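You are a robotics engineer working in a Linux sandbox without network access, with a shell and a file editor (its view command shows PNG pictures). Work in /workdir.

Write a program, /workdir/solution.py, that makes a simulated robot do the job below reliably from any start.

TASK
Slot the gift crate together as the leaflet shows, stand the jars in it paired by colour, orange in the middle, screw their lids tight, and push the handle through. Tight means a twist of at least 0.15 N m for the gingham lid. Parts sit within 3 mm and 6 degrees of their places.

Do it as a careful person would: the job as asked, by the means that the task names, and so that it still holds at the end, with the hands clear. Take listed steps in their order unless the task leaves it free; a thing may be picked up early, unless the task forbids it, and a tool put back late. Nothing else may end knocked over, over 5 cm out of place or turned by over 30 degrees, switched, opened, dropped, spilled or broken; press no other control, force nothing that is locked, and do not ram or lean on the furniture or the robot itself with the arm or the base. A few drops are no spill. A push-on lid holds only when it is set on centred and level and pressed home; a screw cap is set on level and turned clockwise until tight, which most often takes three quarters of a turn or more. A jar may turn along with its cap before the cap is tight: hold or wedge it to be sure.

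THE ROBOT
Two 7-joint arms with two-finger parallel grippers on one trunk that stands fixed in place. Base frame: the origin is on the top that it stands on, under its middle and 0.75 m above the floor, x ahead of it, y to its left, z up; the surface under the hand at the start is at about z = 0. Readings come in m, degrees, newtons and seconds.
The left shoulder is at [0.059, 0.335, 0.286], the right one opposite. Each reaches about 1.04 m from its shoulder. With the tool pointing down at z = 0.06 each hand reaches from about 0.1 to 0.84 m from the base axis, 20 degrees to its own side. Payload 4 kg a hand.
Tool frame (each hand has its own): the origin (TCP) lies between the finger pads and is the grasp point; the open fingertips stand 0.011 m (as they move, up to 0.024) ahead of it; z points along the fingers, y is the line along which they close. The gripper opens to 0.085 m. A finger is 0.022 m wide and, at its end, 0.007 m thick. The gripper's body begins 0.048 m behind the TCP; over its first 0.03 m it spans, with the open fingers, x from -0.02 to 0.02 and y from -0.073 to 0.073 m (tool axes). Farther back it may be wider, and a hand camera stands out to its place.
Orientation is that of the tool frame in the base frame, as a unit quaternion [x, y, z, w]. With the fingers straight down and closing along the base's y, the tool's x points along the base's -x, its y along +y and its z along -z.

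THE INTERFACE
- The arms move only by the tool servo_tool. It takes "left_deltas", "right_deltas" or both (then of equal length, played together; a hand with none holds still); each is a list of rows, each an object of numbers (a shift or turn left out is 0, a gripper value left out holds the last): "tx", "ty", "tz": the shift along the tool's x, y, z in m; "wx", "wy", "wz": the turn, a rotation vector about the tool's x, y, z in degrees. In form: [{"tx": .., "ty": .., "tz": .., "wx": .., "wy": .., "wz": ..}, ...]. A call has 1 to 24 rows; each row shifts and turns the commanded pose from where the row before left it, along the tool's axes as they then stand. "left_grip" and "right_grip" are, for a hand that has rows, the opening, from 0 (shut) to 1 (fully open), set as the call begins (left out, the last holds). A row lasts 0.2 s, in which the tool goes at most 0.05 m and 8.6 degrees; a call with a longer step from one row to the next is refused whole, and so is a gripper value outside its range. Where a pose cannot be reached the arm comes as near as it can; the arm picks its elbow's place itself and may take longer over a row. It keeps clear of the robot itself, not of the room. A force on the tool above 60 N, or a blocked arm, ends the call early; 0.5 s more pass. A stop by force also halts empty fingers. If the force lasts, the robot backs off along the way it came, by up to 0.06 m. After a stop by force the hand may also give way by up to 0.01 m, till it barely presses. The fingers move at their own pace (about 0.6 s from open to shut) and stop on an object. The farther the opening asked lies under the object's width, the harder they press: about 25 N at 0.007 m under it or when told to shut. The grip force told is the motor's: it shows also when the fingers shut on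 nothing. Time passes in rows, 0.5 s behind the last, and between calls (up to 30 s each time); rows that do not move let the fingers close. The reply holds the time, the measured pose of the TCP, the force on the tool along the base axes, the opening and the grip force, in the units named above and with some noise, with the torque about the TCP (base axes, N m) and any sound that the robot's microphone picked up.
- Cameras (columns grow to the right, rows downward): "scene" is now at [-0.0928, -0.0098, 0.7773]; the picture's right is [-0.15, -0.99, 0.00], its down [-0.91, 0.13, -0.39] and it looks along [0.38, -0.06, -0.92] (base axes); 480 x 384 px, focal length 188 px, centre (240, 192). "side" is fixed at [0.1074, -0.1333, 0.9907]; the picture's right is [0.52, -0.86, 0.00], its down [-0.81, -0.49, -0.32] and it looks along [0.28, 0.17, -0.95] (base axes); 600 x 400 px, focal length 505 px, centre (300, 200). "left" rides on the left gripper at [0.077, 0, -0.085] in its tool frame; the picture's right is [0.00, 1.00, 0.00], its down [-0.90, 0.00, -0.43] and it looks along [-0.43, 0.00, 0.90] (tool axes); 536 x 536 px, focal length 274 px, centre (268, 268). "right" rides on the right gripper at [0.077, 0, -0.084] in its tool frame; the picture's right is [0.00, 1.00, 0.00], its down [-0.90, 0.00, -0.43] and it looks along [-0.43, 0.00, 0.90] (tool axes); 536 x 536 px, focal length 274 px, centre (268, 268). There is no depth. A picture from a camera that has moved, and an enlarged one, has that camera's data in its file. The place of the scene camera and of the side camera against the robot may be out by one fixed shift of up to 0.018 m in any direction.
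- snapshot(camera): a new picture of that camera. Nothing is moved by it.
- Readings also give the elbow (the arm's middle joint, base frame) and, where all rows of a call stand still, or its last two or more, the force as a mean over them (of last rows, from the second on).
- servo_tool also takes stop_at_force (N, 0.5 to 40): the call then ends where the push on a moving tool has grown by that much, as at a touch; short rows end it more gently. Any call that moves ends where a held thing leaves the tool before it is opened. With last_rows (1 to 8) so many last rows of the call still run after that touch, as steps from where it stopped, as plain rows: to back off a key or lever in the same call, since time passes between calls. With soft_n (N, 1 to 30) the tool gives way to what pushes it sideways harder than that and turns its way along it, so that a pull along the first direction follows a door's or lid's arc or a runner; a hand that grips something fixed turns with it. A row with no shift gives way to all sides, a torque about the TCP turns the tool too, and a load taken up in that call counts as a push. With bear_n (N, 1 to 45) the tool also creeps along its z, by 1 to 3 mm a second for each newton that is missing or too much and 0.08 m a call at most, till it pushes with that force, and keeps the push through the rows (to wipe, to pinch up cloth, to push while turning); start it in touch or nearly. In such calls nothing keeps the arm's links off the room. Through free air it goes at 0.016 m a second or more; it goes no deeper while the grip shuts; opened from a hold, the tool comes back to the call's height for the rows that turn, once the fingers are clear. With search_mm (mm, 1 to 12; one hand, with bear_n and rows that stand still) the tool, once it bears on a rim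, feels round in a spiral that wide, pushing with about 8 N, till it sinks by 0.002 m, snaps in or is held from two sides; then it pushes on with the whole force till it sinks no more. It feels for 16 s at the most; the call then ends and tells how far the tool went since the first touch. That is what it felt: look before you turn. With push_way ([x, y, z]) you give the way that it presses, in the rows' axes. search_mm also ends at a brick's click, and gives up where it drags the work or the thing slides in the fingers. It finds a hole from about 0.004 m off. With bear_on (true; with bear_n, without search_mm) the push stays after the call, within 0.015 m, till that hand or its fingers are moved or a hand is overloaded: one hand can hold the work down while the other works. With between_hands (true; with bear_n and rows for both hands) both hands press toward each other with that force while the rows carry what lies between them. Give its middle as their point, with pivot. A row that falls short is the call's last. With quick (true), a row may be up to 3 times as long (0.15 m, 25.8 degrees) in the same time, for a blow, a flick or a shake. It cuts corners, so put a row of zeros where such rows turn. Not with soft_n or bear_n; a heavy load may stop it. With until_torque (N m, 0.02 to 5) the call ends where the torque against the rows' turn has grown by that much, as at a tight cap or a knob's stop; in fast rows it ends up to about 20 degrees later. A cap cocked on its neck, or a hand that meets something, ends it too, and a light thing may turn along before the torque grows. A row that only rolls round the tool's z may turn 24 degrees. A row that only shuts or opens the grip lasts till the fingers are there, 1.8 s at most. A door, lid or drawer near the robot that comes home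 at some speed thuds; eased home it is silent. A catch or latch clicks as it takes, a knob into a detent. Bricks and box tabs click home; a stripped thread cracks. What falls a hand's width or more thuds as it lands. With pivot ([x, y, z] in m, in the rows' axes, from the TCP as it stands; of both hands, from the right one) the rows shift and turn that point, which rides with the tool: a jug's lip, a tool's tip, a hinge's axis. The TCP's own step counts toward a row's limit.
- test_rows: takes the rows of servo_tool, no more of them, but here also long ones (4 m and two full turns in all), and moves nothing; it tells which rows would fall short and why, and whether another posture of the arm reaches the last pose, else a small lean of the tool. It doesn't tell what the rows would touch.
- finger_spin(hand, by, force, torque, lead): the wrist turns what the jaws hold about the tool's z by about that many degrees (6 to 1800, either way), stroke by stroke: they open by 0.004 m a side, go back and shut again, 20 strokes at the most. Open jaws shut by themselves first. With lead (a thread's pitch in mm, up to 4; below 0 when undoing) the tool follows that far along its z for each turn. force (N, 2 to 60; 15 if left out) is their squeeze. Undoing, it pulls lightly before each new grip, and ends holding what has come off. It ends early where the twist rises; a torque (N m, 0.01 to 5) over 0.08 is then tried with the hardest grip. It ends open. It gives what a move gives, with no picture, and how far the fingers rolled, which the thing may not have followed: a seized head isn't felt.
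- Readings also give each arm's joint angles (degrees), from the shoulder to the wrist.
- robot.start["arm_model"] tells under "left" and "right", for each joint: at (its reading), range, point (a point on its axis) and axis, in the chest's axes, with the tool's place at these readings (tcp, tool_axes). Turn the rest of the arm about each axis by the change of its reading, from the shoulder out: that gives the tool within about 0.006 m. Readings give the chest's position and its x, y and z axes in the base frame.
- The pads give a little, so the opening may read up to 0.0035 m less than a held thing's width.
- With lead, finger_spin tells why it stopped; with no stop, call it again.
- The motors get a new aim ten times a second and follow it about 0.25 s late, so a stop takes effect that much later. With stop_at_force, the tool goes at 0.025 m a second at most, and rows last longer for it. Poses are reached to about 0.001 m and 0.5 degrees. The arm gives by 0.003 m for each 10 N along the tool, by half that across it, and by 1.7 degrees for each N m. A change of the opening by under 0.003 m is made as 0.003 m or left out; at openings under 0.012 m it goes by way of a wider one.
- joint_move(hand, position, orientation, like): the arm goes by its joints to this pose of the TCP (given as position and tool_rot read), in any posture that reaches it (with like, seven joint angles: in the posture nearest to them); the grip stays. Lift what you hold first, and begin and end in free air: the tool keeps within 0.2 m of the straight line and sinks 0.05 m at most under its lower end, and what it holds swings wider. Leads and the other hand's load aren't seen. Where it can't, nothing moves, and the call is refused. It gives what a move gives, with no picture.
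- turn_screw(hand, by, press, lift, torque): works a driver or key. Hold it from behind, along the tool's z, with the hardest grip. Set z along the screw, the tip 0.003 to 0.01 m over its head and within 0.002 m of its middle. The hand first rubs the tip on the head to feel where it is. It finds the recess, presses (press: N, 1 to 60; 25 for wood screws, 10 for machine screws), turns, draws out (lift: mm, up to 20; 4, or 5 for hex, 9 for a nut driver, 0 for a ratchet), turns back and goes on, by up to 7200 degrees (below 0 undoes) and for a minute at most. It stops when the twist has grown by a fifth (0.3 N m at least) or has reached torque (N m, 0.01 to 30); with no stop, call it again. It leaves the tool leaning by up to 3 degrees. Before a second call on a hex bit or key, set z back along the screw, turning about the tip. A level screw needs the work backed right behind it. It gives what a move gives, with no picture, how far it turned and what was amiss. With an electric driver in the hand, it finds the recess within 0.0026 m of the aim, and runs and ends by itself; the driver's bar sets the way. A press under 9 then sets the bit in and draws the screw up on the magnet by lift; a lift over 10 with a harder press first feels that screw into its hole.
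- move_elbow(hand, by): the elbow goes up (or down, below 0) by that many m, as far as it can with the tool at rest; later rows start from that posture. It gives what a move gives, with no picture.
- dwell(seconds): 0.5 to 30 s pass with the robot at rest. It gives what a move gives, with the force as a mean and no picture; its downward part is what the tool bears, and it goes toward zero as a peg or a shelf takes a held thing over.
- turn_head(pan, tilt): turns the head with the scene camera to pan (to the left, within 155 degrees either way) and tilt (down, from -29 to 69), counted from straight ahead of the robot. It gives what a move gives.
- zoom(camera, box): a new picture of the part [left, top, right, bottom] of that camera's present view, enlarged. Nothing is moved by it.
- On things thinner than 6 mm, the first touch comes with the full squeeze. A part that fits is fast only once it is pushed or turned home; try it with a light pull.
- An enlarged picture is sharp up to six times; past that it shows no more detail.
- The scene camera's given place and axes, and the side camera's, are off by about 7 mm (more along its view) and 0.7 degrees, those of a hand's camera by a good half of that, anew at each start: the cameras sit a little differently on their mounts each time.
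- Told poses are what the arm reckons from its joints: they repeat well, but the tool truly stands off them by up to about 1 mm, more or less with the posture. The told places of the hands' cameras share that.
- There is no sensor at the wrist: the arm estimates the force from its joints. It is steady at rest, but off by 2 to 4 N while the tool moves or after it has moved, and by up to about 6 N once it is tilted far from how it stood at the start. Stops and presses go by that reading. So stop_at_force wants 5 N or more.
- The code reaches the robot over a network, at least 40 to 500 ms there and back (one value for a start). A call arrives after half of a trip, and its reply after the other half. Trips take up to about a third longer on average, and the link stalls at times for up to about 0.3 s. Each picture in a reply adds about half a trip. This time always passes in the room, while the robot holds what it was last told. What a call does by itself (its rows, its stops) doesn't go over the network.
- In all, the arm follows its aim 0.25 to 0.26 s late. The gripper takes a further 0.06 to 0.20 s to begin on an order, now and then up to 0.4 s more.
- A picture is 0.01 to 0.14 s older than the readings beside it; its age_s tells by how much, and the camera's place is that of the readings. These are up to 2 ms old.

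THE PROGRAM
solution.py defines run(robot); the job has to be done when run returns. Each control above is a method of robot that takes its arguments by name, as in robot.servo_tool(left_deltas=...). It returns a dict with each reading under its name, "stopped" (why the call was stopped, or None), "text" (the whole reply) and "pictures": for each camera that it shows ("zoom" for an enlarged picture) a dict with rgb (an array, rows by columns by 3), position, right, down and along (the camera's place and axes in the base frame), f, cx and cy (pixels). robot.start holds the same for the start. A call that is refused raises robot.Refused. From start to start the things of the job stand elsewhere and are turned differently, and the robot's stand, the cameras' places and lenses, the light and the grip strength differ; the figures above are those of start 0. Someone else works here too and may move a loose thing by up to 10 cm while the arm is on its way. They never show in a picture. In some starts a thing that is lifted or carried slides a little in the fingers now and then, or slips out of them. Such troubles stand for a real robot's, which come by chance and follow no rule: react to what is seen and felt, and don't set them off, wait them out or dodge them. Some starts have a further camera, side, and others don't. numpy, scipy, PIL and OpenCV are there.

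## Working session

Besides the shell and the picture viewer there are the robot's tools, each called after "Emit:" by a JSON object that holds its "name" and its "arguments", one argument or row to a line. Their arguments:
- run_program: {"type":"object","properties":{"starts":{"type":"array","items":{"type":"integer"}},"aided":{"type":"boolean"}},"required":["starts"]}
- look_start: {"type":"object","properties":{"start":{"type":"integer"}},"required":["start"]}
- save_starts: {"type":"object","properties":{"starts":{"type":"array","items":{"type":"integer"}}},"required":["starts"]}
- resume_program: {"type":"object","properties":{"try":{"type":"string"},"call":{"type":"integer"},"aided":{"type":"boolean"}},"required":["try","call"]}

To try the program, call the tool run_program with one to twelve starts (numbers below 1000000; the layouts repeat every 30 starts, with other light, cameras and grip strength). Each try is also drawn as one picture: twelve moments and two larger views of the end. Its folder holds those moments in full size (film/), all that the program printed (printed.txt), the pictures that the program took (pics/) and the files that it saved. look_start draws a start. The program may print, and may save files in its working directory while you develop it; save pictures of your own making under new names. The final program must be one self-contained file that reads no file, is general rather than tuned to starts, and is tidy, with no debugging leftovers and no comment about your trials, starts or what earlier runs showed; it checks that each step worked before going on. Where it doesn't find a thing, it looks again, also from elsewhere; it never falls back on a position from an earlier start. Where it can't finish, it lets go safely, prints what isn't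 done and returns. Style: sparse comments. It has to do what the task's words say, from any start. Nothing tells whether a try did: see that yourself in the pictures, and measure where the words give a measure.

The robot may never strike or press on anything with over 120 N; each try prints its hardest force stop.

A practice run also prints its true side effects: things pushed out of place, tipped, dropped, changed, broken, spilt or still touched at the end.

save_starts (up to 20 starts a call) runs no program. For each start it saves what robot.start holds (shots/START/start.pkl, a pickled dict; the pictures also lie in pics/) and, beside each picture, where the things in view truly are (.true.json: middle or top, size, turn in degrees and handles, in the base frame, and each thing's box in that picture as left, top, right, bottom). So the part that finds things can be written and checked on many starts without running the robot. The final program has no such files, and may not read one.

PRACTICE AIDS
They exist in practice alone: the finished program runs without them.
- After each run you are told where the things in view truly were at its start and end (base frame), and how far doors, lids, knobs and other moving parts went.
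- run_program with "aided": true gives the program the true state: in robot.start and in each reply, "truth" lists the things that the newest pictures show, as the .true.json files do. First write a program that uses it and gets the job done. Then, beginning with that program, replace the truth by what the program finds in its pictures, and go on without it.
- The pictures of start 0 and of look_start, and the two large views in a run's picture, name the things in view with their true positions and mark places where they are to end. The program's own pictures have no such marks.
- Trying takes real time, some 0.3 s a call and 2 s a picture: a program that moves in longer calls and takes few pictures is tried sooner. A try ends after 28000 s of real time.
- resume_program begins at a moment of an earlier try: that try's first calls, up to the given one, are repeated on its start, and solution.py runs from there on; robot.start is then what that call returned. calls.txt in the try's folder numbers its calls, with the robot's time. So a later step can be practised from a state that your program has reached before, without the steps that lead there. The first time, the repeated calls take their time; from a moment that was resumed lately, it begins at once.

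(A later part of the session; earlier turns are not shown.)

Emit:
{"name": "run_program", "arguments": {
  "starts": [62,64,68,70,73,77,79,85]
}}

```text
start 62: the program ran to its end; ended at 2467 s after 1034 calls; force stops 0; side effects: gc grape1 on the floor; picture: runs/050_start62/film.png
truly, at the start (base frame, m): crate end middle [0.348, 0.22, 0.072], turned -90.0 degrees; crate side middle [0.515, 0.27, 0.028], turned -90.0 degrees; short divider middle [0.207, 0.137, 0.015], turned 98.0 degrees; crate end middle [0.292, 0.22, 0.072], turned -90.0 degrees; crate side middle [0.463, 0.27, 0.028], turned -90.0 degrees; short divider middle [0.455, -0.07, 0.024], turned -90.0 degrees; long divider middle [0.408, 0.27, 0.024], turned -90.0 degrees; little cherry jam jar middle [0.535, -0.19, 0.035], turned 116.0 degrees; little cherry jam jar middle [0.437, -0.25, 0.035], turned -90.0 degrees; little apricot jam jar middle [0.612, -0.32, 0.026], turned -132.0 degrees; little apricot jam jar middle [0.437, -0.33, 0.035], turned -90.0 degrees; little grape jam jar middle [0.513, -0.33, 0.035], turned -90.0 degrees; little grape jam jar middle [0.437, -0.17, 0.035], turned -90.0 degrees; crate handle middle [0.515, 0.0, 0.023], turned 0.0 degrees; gingham lid middle [0.361, -0.17, 0.015], turned -90.0 degrees; gingham lid middle [0.256, -0.157, 0.015], turned 28.0 degrees
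truly, at the end (base frame, m): crate end middle [0.341, 0.084, 0.073], turned 180.0 degrees; crate side middle [0.284, 0.0, 0.04], turned -90.0 degrees; short divider middle [0.341, 0.028, 0.036], turned -180.0 degrees; crate end middle [0.34, -0.084, 0.073], turned 0.0 degrees; crate side middle [0.397, 0.0, 0.04], turned -90.0 degrees; short divider middle [0.341, -0.028, 0.036], turned 0.0 degrees; long divider middle [0.341, 0.0, 0.036], turned -90.0 degrees; little cherry jam jar middle [0.313, 0.056, 0.047], turned 89.0 degrees; little cherry jam jar middle [0.37, 0.056, 0.047], turned 90.0 degrees; little apricot jam jar middle [0.313, 0.0, 0.047], turned 0.0 degrees; little apricot jam jar middle [0.368, 0.001, 0.047], turned -90.0 degrees; little grape jam jar middle [0.551, -1.112, -0.724], turned -35.0 degrees; little grape jam jar middle [0.368, -0.056, 0.047], turned 179.0 degrees; crate handle middle [0.515, 0.0, 0.023], turned 0.0 degrees; gingham lid middle [0.361, -0.17, 0.015], turned -90.0 degrees; gingham lid middle [0.256, -0.157, 0.015], turned 28.0 degrees
end: the left arm was stopped: the held thing left the tool (forced)
end: the left arm was stopped: the held thing left the tool (forced)
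short divider: the left arm was stopped: the held thing left the tool (forced)
cherry jar: the right arm was stopped: the held thing left the tool (forced)
cherry jar: the right arm was stopped: stopped in row 3 (right hand): the held thing left the tool; the commanded pose is now the measured one
grape jar: the right arm was stopped: the held thing left the tool (forced)
grape jar: no grape jar is to be found
grape jar: no grape jar is to be found
grape jar: no grape jar is to be found
grape jar: no grape jar is to be found
grape jar: no grape jar is to be found
grape jar: no grape jar is to be found
grape jar: no grape jar is to be found
grape jar: no grape jar is to be found
grape jar: no grape jar is to be found
grape jar: no grape jar is to be found
grape jar: no grape jar is to be found
grape jar: no grape jar is to be found
grape jar: no grape jar is to be found
Stopped: the grape jar would not go in
Not done: grape jar, cherry lid, cherry lid, apricot lid, apricot lid, grape lid, grape lid, handle

start 64: the program ran to its end; ended at 2791 s after 1218 calls; force stops 0; side effects: gc grape1 on the floor; picture: runs/050_start64/film.png
truly, at the start (base frame, m): crate end middle [0.348, 0.22, 0.072], turned -90.0 degrees; crate side middle [0.515, 0.27, 0.028], turned -90.0 degrees; short divider middle [0.455, 0.07, 0.024], turned -90.0 degrees; crate end middle [0.292, 0.22, 0.072], turned -90.0 degrees; crate side middle [0.463, 0.27, 0.028], turned -90.0 degrees; short divider middle [0.455, -0.07, 0.024], turned -90.0 degrees; long divider middle [0.408, 0.27, 0.024], turned -90.0 degrees; little cherry jam jar middle [0.513, -0.17, 0.035], turned -90.0 degrees; little cherry jam jar middle [0.437, -0.25, 0.035], turned -90.0 degrees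; little apricot jam jar middle [0.533, -0.238, 0.035], turned -67.0 degrees; little apricot jam jar middle [0.437, -0.33, 0.035], turned -90.0 degrees; little grape jam jar middle [0.513, -0.33, 0.035], turned -90.0 degrees; little grape jam jar middle [0.437, -0.17, 0.035], turned -90.0 degrees; crate handle middle [0.515, 0.0, 0.023], turned 0.0 degrees; gingham lid middle [0.36, -0.155, 0.015], turned -143.0 degrees; gingham lid middle [0.196, -0.176, 0.006], turned 12.0 degrees
truly, at the end (base frame, m): crate end middle [0.34, -0.084, 0.073], turned 0.0 degrees; crate side middle [0.283, 0.001, 0.04], turned -90.0 degrees; short divider middle [0.339, -0.028, 0.036], turned 0.0 degrees; crate end middle [0.34, 0.084, 0.073], turned 180.0 degrees; crate side middle [0.396, 0.0, 0.04], turned -90.0 degrees; short divider middle [0.341, 0.028, 0.036], turned 2.0 degrees; long divider middle [0.34, 0.0, 0.036], turned -91.0 degrees; little cherry jam jar middle [0.368, 0.057, 0.047], turned -89.0 degrees; little cherry jam jar middle [0.312, 0.056, 0.047], turned -90.0 degrees; little apricot jam jar middle [0.368, 0.0, 0.047], turned 0.0 degrees; little apricot jam jar middle [0.313, 0.001, 0.047], turned 0.0 degrees; little grape jam jar middle [0.86, -0.842, -0.728], turned 84.0 degrees; little grape jam jar middle [0.369, -0.055, 0.047], turned 179.0 degrees; crate handle middle [0.515, 0.0, 0.023], turned 0.0 degrees; gingham lid middle [0.36, -0.155, 0.015], turned -143.0 degrees; gingham lid middle [0.196, -0.176, 0.006], turned 12.0 degrees
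end: the left arm was stopped: the held thing left the tool (forced)
side: the left arm was stopped: the held thing left the tool (forced)
side: the left arm was stopped: the held thing left the tool (forced)
short divider: the left arm was stopped: the held thing left the tool (forced)
cherry jar: the right arm was stopped: the held thing left the tool (forced)
cherry jar: the jar was set down for a new grip
apricot jar: the right arm was stopped: the held thing left the tool (forced)
grape jar: the right arm was stopped: the held thing left the tool (forced)
grape jar: no grape jar is to be found
grape jar: no grape jar is to be found
grape jar: no grape jar is to be found
grape jar: no grape jar is to be found
grape jar: no grape jar is to be found
grape jar: no grape jar is to be found
grape jar: no grape jar is to be found
grape jar: no grape jar is to be found
grape jar: no grape jar is to be found
grape jar: no grape jar is to be found
grape jar: no grape jar is to be found
grape jar: no grape jar is to be found
grape jar: no grape jar is to be found
Stopped: the grape jar would not go in
Not done: grape jar, cherry lid, cherry lid, apricot lid, apricot lid, grape lid, grape lid, handle

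start 68: the program ran to its end; ended at 654 s after 279 calls; force stops 0; side effects: none; picture: runs/050_start68/film.png
truly, at the start (base frame, m): crate end middle [0.348, 0.22, 0.072], turned -90.0 degrees; crate side middle [0.515, 0.27, 0.028], turned -90.0 degrees; short divider middle [0.481, 0.015, 0.024], turned -87.0 degrees; crate end middle [0.292, 0.22, 0.072], turned -90.0 degrees; crate side middle [0.463, 0.27, 0.028], turned -90.0 degrees; short divider middle [0.455, -0.07, 0.024], turned -90.0 degrees; long divider middle [0.408, 0.27, 0.024], turned -90.0 degrees; little cherry jam jar middle [0.524, -0.173, 0.035], turned 44.0 degrees; little cherry jam jar middle [0.437, -0.25, 0.035], turned -90.0 degrees; little apricot jam jar middle [0.513, -0.25, 0.035], turned -90.0 degrees; little apricot jam jar middle [0.437, -0.33, 0.035], turned -90.0 degrees; little grape jam jar middle [0.513, -0.33, 0.035], turned -90.0 degrees; little grape jam jar middle [0.437, -0.17, 0.035], turned -90.0 degrees; crate handle middle [0.515, 0.0, 0.023], turned 0.0 degrees; gingham lid middle [0.361, -0.17, 0.015], turned -90.0 degrees; gingham lid middle [0.202, -0.049, 0.006], turned -28.0 degrees
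truly, at the end (base frame, m): crate end middle [0.34, -0.084, 0.073], turned -180.0 degrees; crate side middle [0.285, 0.0, 0.04], turned -90.0 degrees; short divider middle [0.481, 0.015, 0.024], turned -87.0 degrees; crate end middle [0.34, 0.084, 0.073], turned -180.0 degrees; crate side middle [0.442, 0.247, 0.023], turned -96.0 degrees; short divider middle [0.455, -0.07, 0.024], turned -90.0 degrees; long divider middle [0.408, 0.27, 0.024], turned -90.0 degrees; little cherry jam jar middle [0.524, -0.173, 0.035], turned 44.0 degrees; little cherry jam jar middle [0.437, -0.25, 0.035], turned -90.0 degrees; little apricot jam jar middle [0.513, -0.25, 0.035], turned -90.0 degrees; little apricot jam jar middle [0.437, -0.33, 0.035], turned -90.0 degrees; little grape jam jar middle [0.513, -0.33, 0.035], turned -90.0 degrees; little grape jam jar middle [0.437, -0.17, 0.035], turned -90.0 degrees; crate handle middle [0.515, 0.0, 0.023], turned 0.0 degrees; gingham lid middle [0.361, -0.17, 0.015], turned -90.0 degrees; gingham lid middle [0.202, -0.049, 0.006], turned -28.0 degrees
end: the left arm was stopped: the held thing left the tool (forced)
side: the left arm was stopped: the held thing left the tool (forced)
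side: the left arm was stopped: stopped in row 1 (left hand): the held thing left the tool; the commanded pose is now the measured one
side: the side is out of the fingers' reach
side: the side is out of the fingers' reach
side: the side is out of the fingers' reach
side: the side is out of the fingers' reach
side: the side is out of the fingers' reach
side: the side is out of the fingers' reach
side: the side is out of the fingers' reach
side: the side is out of the fingers' reach
side: the side is out of the fingers' reach
side: the side is out of the fingers' reach
side: the side is out of the fingers' reach
Stopped: the side would not go in
Not done: side, long divider, short divider, short divider, cherry jar, cherry jar, apricot jar, apricot jar, grape jar, grape jar, cherry lid, cherry lid, apricot lid, apricot lid, grape lid, grape lid, handle

start 70: the program ran to its end; ended at 2407 s after 1215 calls; force stops 0; side effects: none; picture: runs/050_start70/film.png
truly, at the start (base frame, m): crate end middle [0.348, 0.22, 0.072], turned -90.0 degrees; crate side middle [0.515, 0.27, 0.028], turned -90.0 degrees; short divider middle [0.455, 0.07, 0.024], turned -90.0 degrees; crate end middle [0.292, 0.22, 0.072], turned -90.0 degrees; crate side middle [0.463, 0.27, 0.028], turned -90.0 degrees; short divider middle [0.455, -0.07, 0.024], turned -90.0 degrees; long divider middle [0.381, 0.276, 0.024], turned -86.0 degrees; little cherry jam jar middle [0.506, -0.143, 0.035], turned 24.0 degrees; little cherry jam jar middle [0.437, -0.25, 0.035], turned -90.0 degrees; little apricot jam jar middle [0.535, -0.24, 0.035], turned 90.0 degrees; little apricot jam jar middle [0.437, -0.33, 0.035], turned -90.0 degrees; little grape jam jar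 middle [0.513, -0.33, 0.035], turned -90.0 degrees; little grape jam jar middle [0.437, -0.17, 0.035], turned -90.0 degrees; crate handle middle [0.515, 0.0, 0.023], turned 0.0 degrees; gingham lid middle [0.361, -0.17, 0.015], turned -90.0 degrees; gingham lid middle [0.189, -0.181, 0.006], turned -18.0 degrees
truly, at the end (base frame, m): crate end middle [0.335, 0.079, 0.073], turned 178.0 degrees; crate side middle [0.276, -0.003, 0.04], turned -92.0 degrees; short divider middle [0.332, -0.032, 0.036], turned 177.0 degrees; crate end middle [0.33, -0.09, 0.073], turned 178.0 degrees; crate side middle [0.388, -0.006, 0.04], turned -91.0 degrees; short divider middle [0.333, 0.024, 0.036], turned 178.0 degrees; long divider middle [0.332, -0.004, 0.036], turned -91.0 degrees; little cherry jam jar middle [0.304, 0.054, 0.047], turned -2.0 degrees; little cherry jam jar middle [0.362, 0.051, 0.047], turned -89.0 degrees; little apricot jam jar middle [0.36, -0.003, 0.047], turned 90.0 degrees; little apricot jam jar middle [0.304, -0.002, 0.047], turned -91.0 degrees; little grape jam jar middle [0.36, -0.06, 0.047], turned -1.0 degrees; little grape jam jar middle [0.302, -0.058, 0.047], turned -91.0 degrees; crate handle middle [0.332, -0.004, 0.12], turned -44.0 degrees; gingham lid middle [0.36, -0.003, 0.071], turned 166.0 degrees; gingham lid middle [0.304, -0.002, 0.071], turned -151.0 degrees
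long divider: the left arm was stopped: the held thing left the tool (forced)
long divider: the long divider catches
short divider: the right arm was stopped: the held thing left the tool (forced)
apricot jar: the right arm was stopped: the held thing left the tool (forced)
cherry lid: the lid was not gripped
grape lid: the right arm was stopped: the held thing left the tool (forced)
The crate is packed.

start 73: the program ran to its end; ended at 2567 s after 1183 calls; force stops 0; side effects: none; picture: runs/050_start73/film.png
truly, at the start (base frame, m): crate end middle [0.348, 0.22, 0.072], turned -90.0 degrees; crate side middle [0.515, 0.27, 0.028], turned -90.0 degrees; short divider middle [0.489, 0.098, 0.013], turned 74.0 degrees; crate end middle [0.292, 0.22, 0.072], turned -90.0 degrees; crate side middle [0.463, 0.27, 0.028], turned -90.0 degrees; short divider middle [0.566, -0.028, 0.004], turned -89.0 degrees; long divider middle [0.408, 0.27, 0.024], turned -90.0 degrees; little cherry jam jar middle [0.531, -0.182, 0.035], turned 145.0 degrees; little cherry jam jar middle [0.437, -0.25, 0.035], turned -90.0 degrees; little apricot jam jar middle [0.513, -0.25, 0.035], turned -90.0 degrees; little apricot jam jar middle [0.437, -0.33, 0.035], turned -90.0 degrees; little grape jam jar middle [0.616, -0.339, 0.026], turned -100.0 degrees; little grape jam jar middle [0.437, -0.17, 0.035], turned -90.0 degrees; crate handle middle [0.515, 0.0, 0.023], turned 0.0 degrees; gingham lid middle [0.361, -0.17, 0.015], turned -90.0 degrees; gingham lid middle [0.244, -0.169, 0.013], turned 164.0 degrees
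truly, at the end (base frame, m): crate end middle [0.339, -0.084, 0.073], turned -2.0 degrees; crate side middle [0.286, 0.002, 0.04], turned -92.0 degrees; short divider middle [0.34, -0.026, 0.036], turned 0.0 degrees; crate end middle [0.346, 0.085, 0.073], turned 178.0 degrees; crate side middle [0.399, -0.002, 0.04], turned -92.0 degrees; short divider middle [0.344, 0.029, 0.036], turned -3.0 degrees; long divider middle [0.342, 0.001, 0.036], turned 86.0 degrees; little cherry jam jar middle [0.314, 0.058, 0.047], turned 88.0 degrees; little cherry jam jar middle [0.373, 0.056, 0.047], turned -91.0 degrees; little apricot jam jar middle [0.371, 0.001, 0.047], turned -91.0 degrees; little apricot jam jar middle [0.314, 0.001, 0.047], turned 179.0 degrees; little grape jam jar middle [0.369, -0.056, 0.047], turned -91.0 degrees; little grape jam jar middle [0.311, -0.055, 0.047], turned -91.0 degrees; crate handle middle [0.515, 0.0, 0.023], turned 0.0 degrees; gingham lid middle [0.371, 0.001, 0.071], turned -119.0 degrees; gingham lid middle [0.314, 0.001, 0.071], turned -61.0 degrees
side: the left arm was stopped: the held thing left the tool (forced)
long divider: the left arm was stopped: the held thing left the tool (forced)
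cherry jar: the right arm was stopped: the held thing left the tool (forced)
cherry jar: the cherry jar is not where it was
cherry jar: the jar was set down for a new grip
apricot jar: the right arm was stopped: stopped in row 4 (right hand): the held thing left the tool; the commanded pose is now the measured one
apricot lid: the left arm was stopped: the held thing left the tool (forced)
grape lid: the left arm was stopped: the held thing left the tool (forced)
grape lid: the right arm was stopped: stopped in row 7 (right hand): the held thing left the tool; the commanded pose is now the measured one
grape lid: the lid is out of the fingers' reach
grape lid: the lid is out of the fingers' reach
grape lid: the lid is out of the fingers' reach
grape lid: the lid is out of the fingers' reach
grape lid: the lid is out of the fingers' reach
grape lid: the lid is out of the fingers' reach
grape lid: the lid is out of the fingers' reach
grape lid: the lid is out of the fingers' reach
grape lid: the lid is out of the fingers' reach
grape lid: the lid is out of the fingers' reach
grape lid: the lid is out of the fingers' reach
grape lid: the lid is out of the fingers' reach
grape lid: the lid is out of the fingers' reach
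grape lid: the lid is out of the fingers' reach
grape lid: the lid is out of the fingers' reach
grape lid: the lid is out of the fingers' reach
grape lid: the lid is out of the fingers' reach
grape lid: the lid is out of the fingers' reach
Stopped: the grape lid would not go in
Not done: grape lid, handle

start 77: the program ran to its end; ended at 1305 s after 517 calls; force stops 0; side effects: gc apricot2 broken; spilled 40 ml or g; something was spilt; picture: runs/050_start77/film.png
truly, at the start (base frame, m): crate end middle [0.348, 0.22, 0.072], turned -90.0 degrees; crate side middle [0.515, 0.27, 0.028], turned -90.0 degrees; short divider middle [0.175, 0.14, 0.015], turned 10.0 degrees; crate end middle [0.292, 0.22, 0.072], turned -90.0 degrees; crate side middle [0.463, 0.27, 0.028], turned -90.0 degrees; short divider middle [0.455, -0.07, 0.024], turned -90.0 degrees; long divider middle [0.408, 0.27, 0.024], turned -90.0 degrees; little cherry jam jar middle [0.513, -0.17, 0.035], turned -90.0 degrees; little cherry jam jar middle [0.444, -0.242, 0.035], turned -33.0 degrees; little apricot jam jar middle [0.513, -0.25, 0.035], turned -90.0 degrees; little apricot jam jar middle [0.437, -0.33, 0.035], turned -90.0 degrees; little grape jam jar middle [0.513, -0.33, 0.035], turned -90.0 degrees; little grape jam jar middle [0.437, -0.17, 0.035], turned -90.0 degrees; crate handle middle [0.515, 0.0, 0.023], turned 0.0 degrees; gingham lid middle [0.35, -0.147, 0.015], turned -53.0 degrees; gingham lid middle [0.246, -0.143, 0.013], turned -95.0 degrees
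truly, at the end (base frame, m): crate end middle [0.34, -0.085, 0.073], turned 180.0 degrees; crate side middle [0.285, -0.001, 0.04], turned -90.0 degrees; short divider middle [0.34, 0.027, 0.036], turned 0.0 degrees; crate end middle [0.34, 0.083, 0.073], turned 180.0 degrees; crate side middle [0.397, -0.001, 0.04], turned -90.0 degrees; short divider middle [0.341, -0.028, 0.036], turned 0.0 degrees; long divider middle [0.34, 0.0, 0.036], turned 91.0 degrees; little cherry jam jar middle [0.312, 0.055, 0.047], turned 179.0 degrees; little cherry jam jar middle [0.369, 0.054, 0.047], turned -180.0 degrees; little apricot jam jar middle [0.368, -0.001, 0.047], turned -90.0 degrees; little apricot jam jar middle [8.994, -11.991, -60.774], turned 59.0 degrees; little grape jam jar middle [0.513, -0.33, 0.035], turned -90.0 degrees; little grape jam jar middle [0.437, -0.17, 0.035], turned -90.0 degrees; crate handle middle [0.515, 0.0, 0.023], turned 0.0 degrees; gingham lid middle [0.35, -0.147, 0.015], turned -53.0 degrees; gingham lid middle [0.246, -0.143, 0.013], turned -94.0 degrees
long divider: the left arm was stopped: the held thing left the tool (forced)
cherry jar: the right arm was stopped: the held thing left the tool (forced)
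apricot jar: the right arm was stopped: the held thing left the tool (forced)
apricot jar: the right arm was stopped: the held thing left the tool (forced)
apricot jar: the jar is out of the fingers' reach
apricot jar: the jar is out of the fingers' reach
apricot jar: the jar is out of the fingers' reach
apricot jar: the jar is out of the fingers' reach
apricot jar: the jar is out of the fingers' reach
apricot jar: the jar is out of the fingers' reach
apricot jar: the jar is out of the fingers' reach
apricot jar: the jar is out of the fingers' reach
apricot jar: the jar is out of the fingers' reach
apricot jar: the jar is out of the fingers' reach
apricot jar: the jar is out of the fingers' reach
apricot jar: the jar is out of the fingers' reach
Stopped: the apricot jar would not go in
Not done: apricot jar, grape jar, grape jar, cherry lid, cherry lid, apricot lid, apricot lid, grape lid, grape lid, handle

start 79: the program ran to its end; ended at 528 s after 201 calls; force stops 0; side effects: none; picture: runs/050_start79/film.png
truly, at the start (base frame, m): crate end middle [0.348, 0.22, 0.072], turned -90.0 degrees; crate side middle [0.515, 0.27, 0.028], turned -90.0 degrees; short divider middle [0.565, 0.172, 0.008], turned 90.0 degrees; crate end middle [0.292, 0.22, 0.072], turned -90.0 degrees; crate side middle [0.463, 0.27, 0.028], turned -90.0 degrees; short divider middle [0.46, -0.056, 0.024], turned -131.0 degrees; long divider middle [0.408, 0.27, 0.024], turned -90.0 degrees; little cherry jam jar middle [0.532, -0.181, 0.035], turned -119.0 degrees; little cherry jam jar middle [0.476, -0.264, 0.035], turned 34.0 degrees; little apricot jam jar middle [0.611, -0.316, 0.026], turned 110.0 degrees; little apricot jam jar middle [0.437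, -0.33, 0.035], turned -90.0 degrees; little grape jam jar middle [0.513, -0.33, 0.035], turned -90.0 degrees; little grape jam jar middle [0.437, -0.17, 0.035], turned -90.0 degrees; crate handle middle [0.515, 0.0, 0.023], turned 0.0 degrees; gingham lid middle [0.361, -0.17, 0.015], turned -90.0 degrees; gingham lid middle [0.293, -0.185, 0.015], turned -2.0 degrees
truly, at the end (base frame, m): crate end middle [0.34, -0.084, 0.073], turned 180.0 degrees; crate side middle [0.515, 0.27, 0.028], turned -90.0 degrees; short divider middle [0.565, 0.172, 0.008], turned 90.0 degrees; crate end middle [0.292, 0.22, 0.072], turned -90.0 degrees; crate side middle [0.463, 0.27, 0.028], turned -90.0 degrees; short divider middle [0.46, -0.056, 0.024], turned -131.0 degrees; long divider middle [0.408, 0.27, 0.024], turned -90.0 degrees; little cherry jam jar middle [0.532, -0.181, 0.035], turned -119.0 degrees; little cherry jam jar middle [0.476, -0.264, 0.035], turned 34.0 degrees; little apricot jam jar middle [0.611, -0.316, 0.026], turned 110.0 degrees; little apricot jam jar middle [0.437, -0.33, 0.035], turned -90.0 degrees; little grape jam jar middle [0.513, -0.33, 0.035], turned -90.0 degrees; little grape jam jar middle [0.437, -0.17, 0.035], turned -90.0 degrees; crate handle middle [0.515, 0.0, 0.023], turned 0.0 degrees; gingham lid middle [0.361, -0.17, 0.015], turned -90.0 degrees; gingham lid middle [0.293, -0.185, 0.015], turned -2.0 degrees
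end: the left arm was stopped: the held thing left the tool (forced)
end: the end is out of the fingers' reach
end: the end is out of the fingers' reach
end: the end is out of the fingers' reach
end: the end is out of the fingers' reach
end: the end is out of the fingers' reach
end: the end is out of the fingers' reach
end: the end is out of the fingers' reach
end: the end is out of the fingers' reach
end: the end is out of the fingers' reach
end: the end is out of the fingers' reach
end: the end is out of the fingers' reach
end: the end is out of the fingers' reach
end: the end is out of the fingers' reach
Stopped: the end would not go in
Not done: end, side, side, long divider, short divider, short divider, cherry jar, cherry jar, apricot jar, apricot jar, grape jar, grape jar, cherry lid, cherry lid, apricot lid, apricot lid, grape lid, grape lid, handle

start 85: the program ran to its end; ended at 1313 s after 647 calls; force stops 0; side effects: none; picture: runs/050_start85/film.png
truly, at the start (base frame, m): crate end middle [0.348, 0.22, 0.072], turned -90.0 degrees; crate side middle [0.515, 0.27, 0.028], turned -90.0 degrees; short divider middle [0.485, 0.064, 0.024], turned -94.0 degrees; crate end middle [0.292, 0.22, 0.072], turned -90.0 degrees; crate side middle [0.463, 0.27, 0.028], turned -90.0 degrees; short divider middle [0.541, -0.088, 0.024], turned 88.0 degrees; long divider middle [0.408, 0.27, 0.024], turned -90.0 degrees; little cherry jam jar middle [0.508, -0.185, 0.035], turned -131.0 degrees; little cherry jam jar middle [0.437, -0.25, 0.035], turned -90.0 degrees; little apricot jam jar middle [0.505, -0.265, 0.035], turned -7.0 degrees; little apricot jam jar middle [0.437, -0.33, 0.035], turned -90.0 degrees; little grape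 jam jar middle [0.513, -0.33, 0.035], turned -90.0 degrees; little grape jam jar middle [0.437, -0.17, 0.035], turned -90.0 degrees; crate handle middle [0.515, 0.0, 0.023], turned 0.0 degrees; gingham lid middle [0.361, -0.17, 0.015], turned -90.0 degrees; gingham lid middle [0.292, -0.148, 0.015], turned -127.0 degrees
truly, at the end (base frame, m): crate end middle [0.34, -0.085, 0.073], turned 0.0 degrees; crate side middle [0.284, -0.001, 0.04], turned -90.0 degrees; short divider middle [0.339, -0.028, 0.036], turned 0.0 degrees; crate end middle [0.34, 0.082, 0.073], turned 180.0 degrees; crate side middle [0.396, -0.001, 0.04], turned -90.0 degrees; short divider middle [0.341, 0.028, 0.036], turned 0.0 degrees; long divider middle [0.34, -0.001, 0.036], turned -92.0 degrees; little cherry jam jar middle [0.369, 0.055, 0.047], turned 179.0 degrees; little cherry jam jar middle [0.312, 0.056, 0.047], turned 0.0 degrees; little apricot jam jar middle [0.368, 0.002, 0.047], turned 90.0 degrees; little apricot jam jar middle [0.313, 0.0, 0.047], turned -1.0 degrees; little grape jam jar middle [0.367, -0.058, 0.06], turned -8.0 degrees; little grape jam jar middle [0.454, -0.203, 0.035], turned -150.0 degrees; crate handle middle [0.515, 0.0, 0.023], turned 0.0 degrees; gingham lid middle [0.345, -0.179, 0.015], turned -91.0 degrees; gingham lid middle [0.292, -0.148, 0.015], turned -127.0 degrees
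side: the left arm was stopped: the held thing left the tool (forced)
cherry jar: the jar was not gripped
cherry jar: the right arm was stopped: the held thing left the tool (forced)
apricot jar: the right arm was stopped: the held thing left the tool (forced)
grape jar: the right arm was stopped: the held thing left the tool (forced)
grape jar: the jar is out of the fingers' reach
grape jar: the jar is out of the fingers' reach
grape jar: the jar is out of the fingers' reach
grape jar: the jar is out of the fingers' reach
grape jar: the jar is out of the fingers' reach
grape jar: the jar was set down for a new grip
grape jar: the jar is out of the fingers' reach
grape jar: the jar was set down for a new grip
grape jar: the jar is out of the fingers' reach
grape jar: the jar was set down for a new grip
grape jar: the jar is out of the fingers' reach
grape jar: the jar was set down for a new grip
Stopped: the grape jar would not go in
Not done: grape jar, grape jar, cherry lid, cherry lid, apricot lid, apricot lid, grape lid, grape lid, handle
```

```bash
cd /workdir; for s in 62 64 77; do grep -E "DROPPING jar" runs/050_start$s/log.txt | tr '\n' ';'; echo; done; for s in 68 73 79 85; do echo "== $s"; n=$(grep -n "fingers' reach" runs/050_start$s/log.txt | head -1 | cut -d: -f1); head -$n runs/050_start$s/log.txt | grep -vE " crate |held before|stock" | tail -9 | cut -c1-200; done
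```

```text
447 1150 DROPPING jar [ 439.1 -183.3  109.9] y-0.99 tilt 17;617 1559 DROPPING jar [ 513.4 -335.9  192.1] y0.95 tilt 9;
429 883 DROPPING jar [311.6  40.6 166.7] y90.06 tilt 6;534 1096 DROPPING jar [ 404.5 -156.1  192.9] y-0.53 tilt 15;591 1219 DROPPING jar [ 516.9 -335.8  127.6] y1.11 tilt 8;
312 703 DROPPING jar [ 452.7 -228.1  141.2] y64.04 tilt 12;417 960 DROPPING jar [ 502.6 -253.7   67.6] y-0.40 tilt 16;471 1097 DROPPING jar [ 433.1 -301.6  192.2] y-7.65 tilt 8;
== 68
230 509 plan handed side 34.19 left [  0.4654   0.1806   0.0401  94.984  -13.3312  44.6595] 0.022
231 509 test left left hand would fall short: row 2, 3, 4, 5, 6, 7, 8, 9, 10, 11 (row 2: joint 6 at its end (1 is at the shoulder); short by 0.028 m and 0.0 degrees; another posture of the arm reaches
231 509 plan handed side 35.23 left [  0.4654   0.2366   0.04    94.984  -13.3312  44.6595] 0.022
235 520 grip side 0.008 0.008
237 523   .. stopped in row 1 (left hand): the held thing left the tool; the commanded pose is now the measured o  
237 523 TROUBLE the left arm was stopped: stopped in row 1 (left hand): the held thing left the tool; the commanded pose is now the measured one
240 527   .. out of reach  (left hand out of reach, approached as far as the arm can: row 3 (row 3: joint 6 at its end (1 is at the shoulder); short by 0.009 m and 0.0 degrees))
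254 557 found side ((None [0.442 0.247 0.023] 0.85 111) (None [0.409 0.289 0.026] 0.44 5) (None [0.666 0.292 0.004] 0.35 91))
254 557 TROUBLE the side is out of the fingers' reach
== 73
1030 2084 offered 0.77 lid [420.7   0.1 281. ] y-177.31 tilt 88.2
1030 2084 moved by (0.001558 165.3) [-44.5  54.3 -41.3 120.  -63.   64.7 174.6]
1032 2088 offered 0.82 lid [420.5  -1.2 281.6] y-178.23 tilt 89.4
1032 2088 moved by (0.00144 1.563) [-54.9  91.  -89.8 121.5   6.6  23.  174.7]
1035 2096 grip lid 0.0413 0.042
1040 2110   .. stopped in row 7 (right hand): the held thing left the tool; the commanded pose is now the measured   
1040 2110 TROUBLE the right arm was stopped: stopped in row 7 (right hand): the held thing left the tool; the commanded pose is now the measured one
1059 2140 found lid ((None [0.336 0.022 0.071] 0.76 63) (None [ 0.262 -0.463  0.005] 0.4 21))
1059 2140 TROUBLE the lid is out of the fingers' reach
== 79
155 438 side vantage [   0.3389   -0.2223    0.2308 -270.       45.        0.    ]
158 447 sighted 0.83 end [338.7 -84.1 131.3] y-179.96 tilt 0.1
162 458 held 0.87 end [340.4 -84.1 101.3] y179.99 tilt 0.3
164 462 lowered 0.142
164 462 lowered end [339.7 -83.6  73.1] y-179.95 tilt 0.0
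169 470   .. out of reach  (right hand out of reach, approached as far as the arm can: row 5 (row 5: joint 6 at its end (1 is at the shoulder); short by 0.007 m and 0.0 degrees))
171 473 placed 0.84 end [340.  -83.6  73. ] y179.98 tilt 0.0
171 473 === step 1 end real 906
171 473 TROUBLE the end is out of the fingers' reach
== 85
496 967 plan direct jar 2.75 right [   0.5127   -0.3309    0.0748 -194.6007    0.        0.    ] 0.05
499 971 seen jar [ 513.  -330.6   35. ] y-0.27 tilt 0.0
499 971 plan direct jar 2.75 right [   0.513    -0.3306    0.0748 -195.2741    0.       -0.    ] 0.05
503 978 grip jar 0.0356 0.036
508 980 DROPPING jar [360.8 -44.4 167.2] y89.72 tilt 10
508 988   .. the held thing left the tool (forced)  
508 988 TROUBLE the right arm was stopped: the held thing left the tool (forced)
527 1018 found jar ((grape [ 0.366 -0.058  0.059] 0.84 50) (apricot [ 0.315 -0.05   0.033] 0.35 12))
527 1018 TROUBLE the jar is out of the fingers' reach
```

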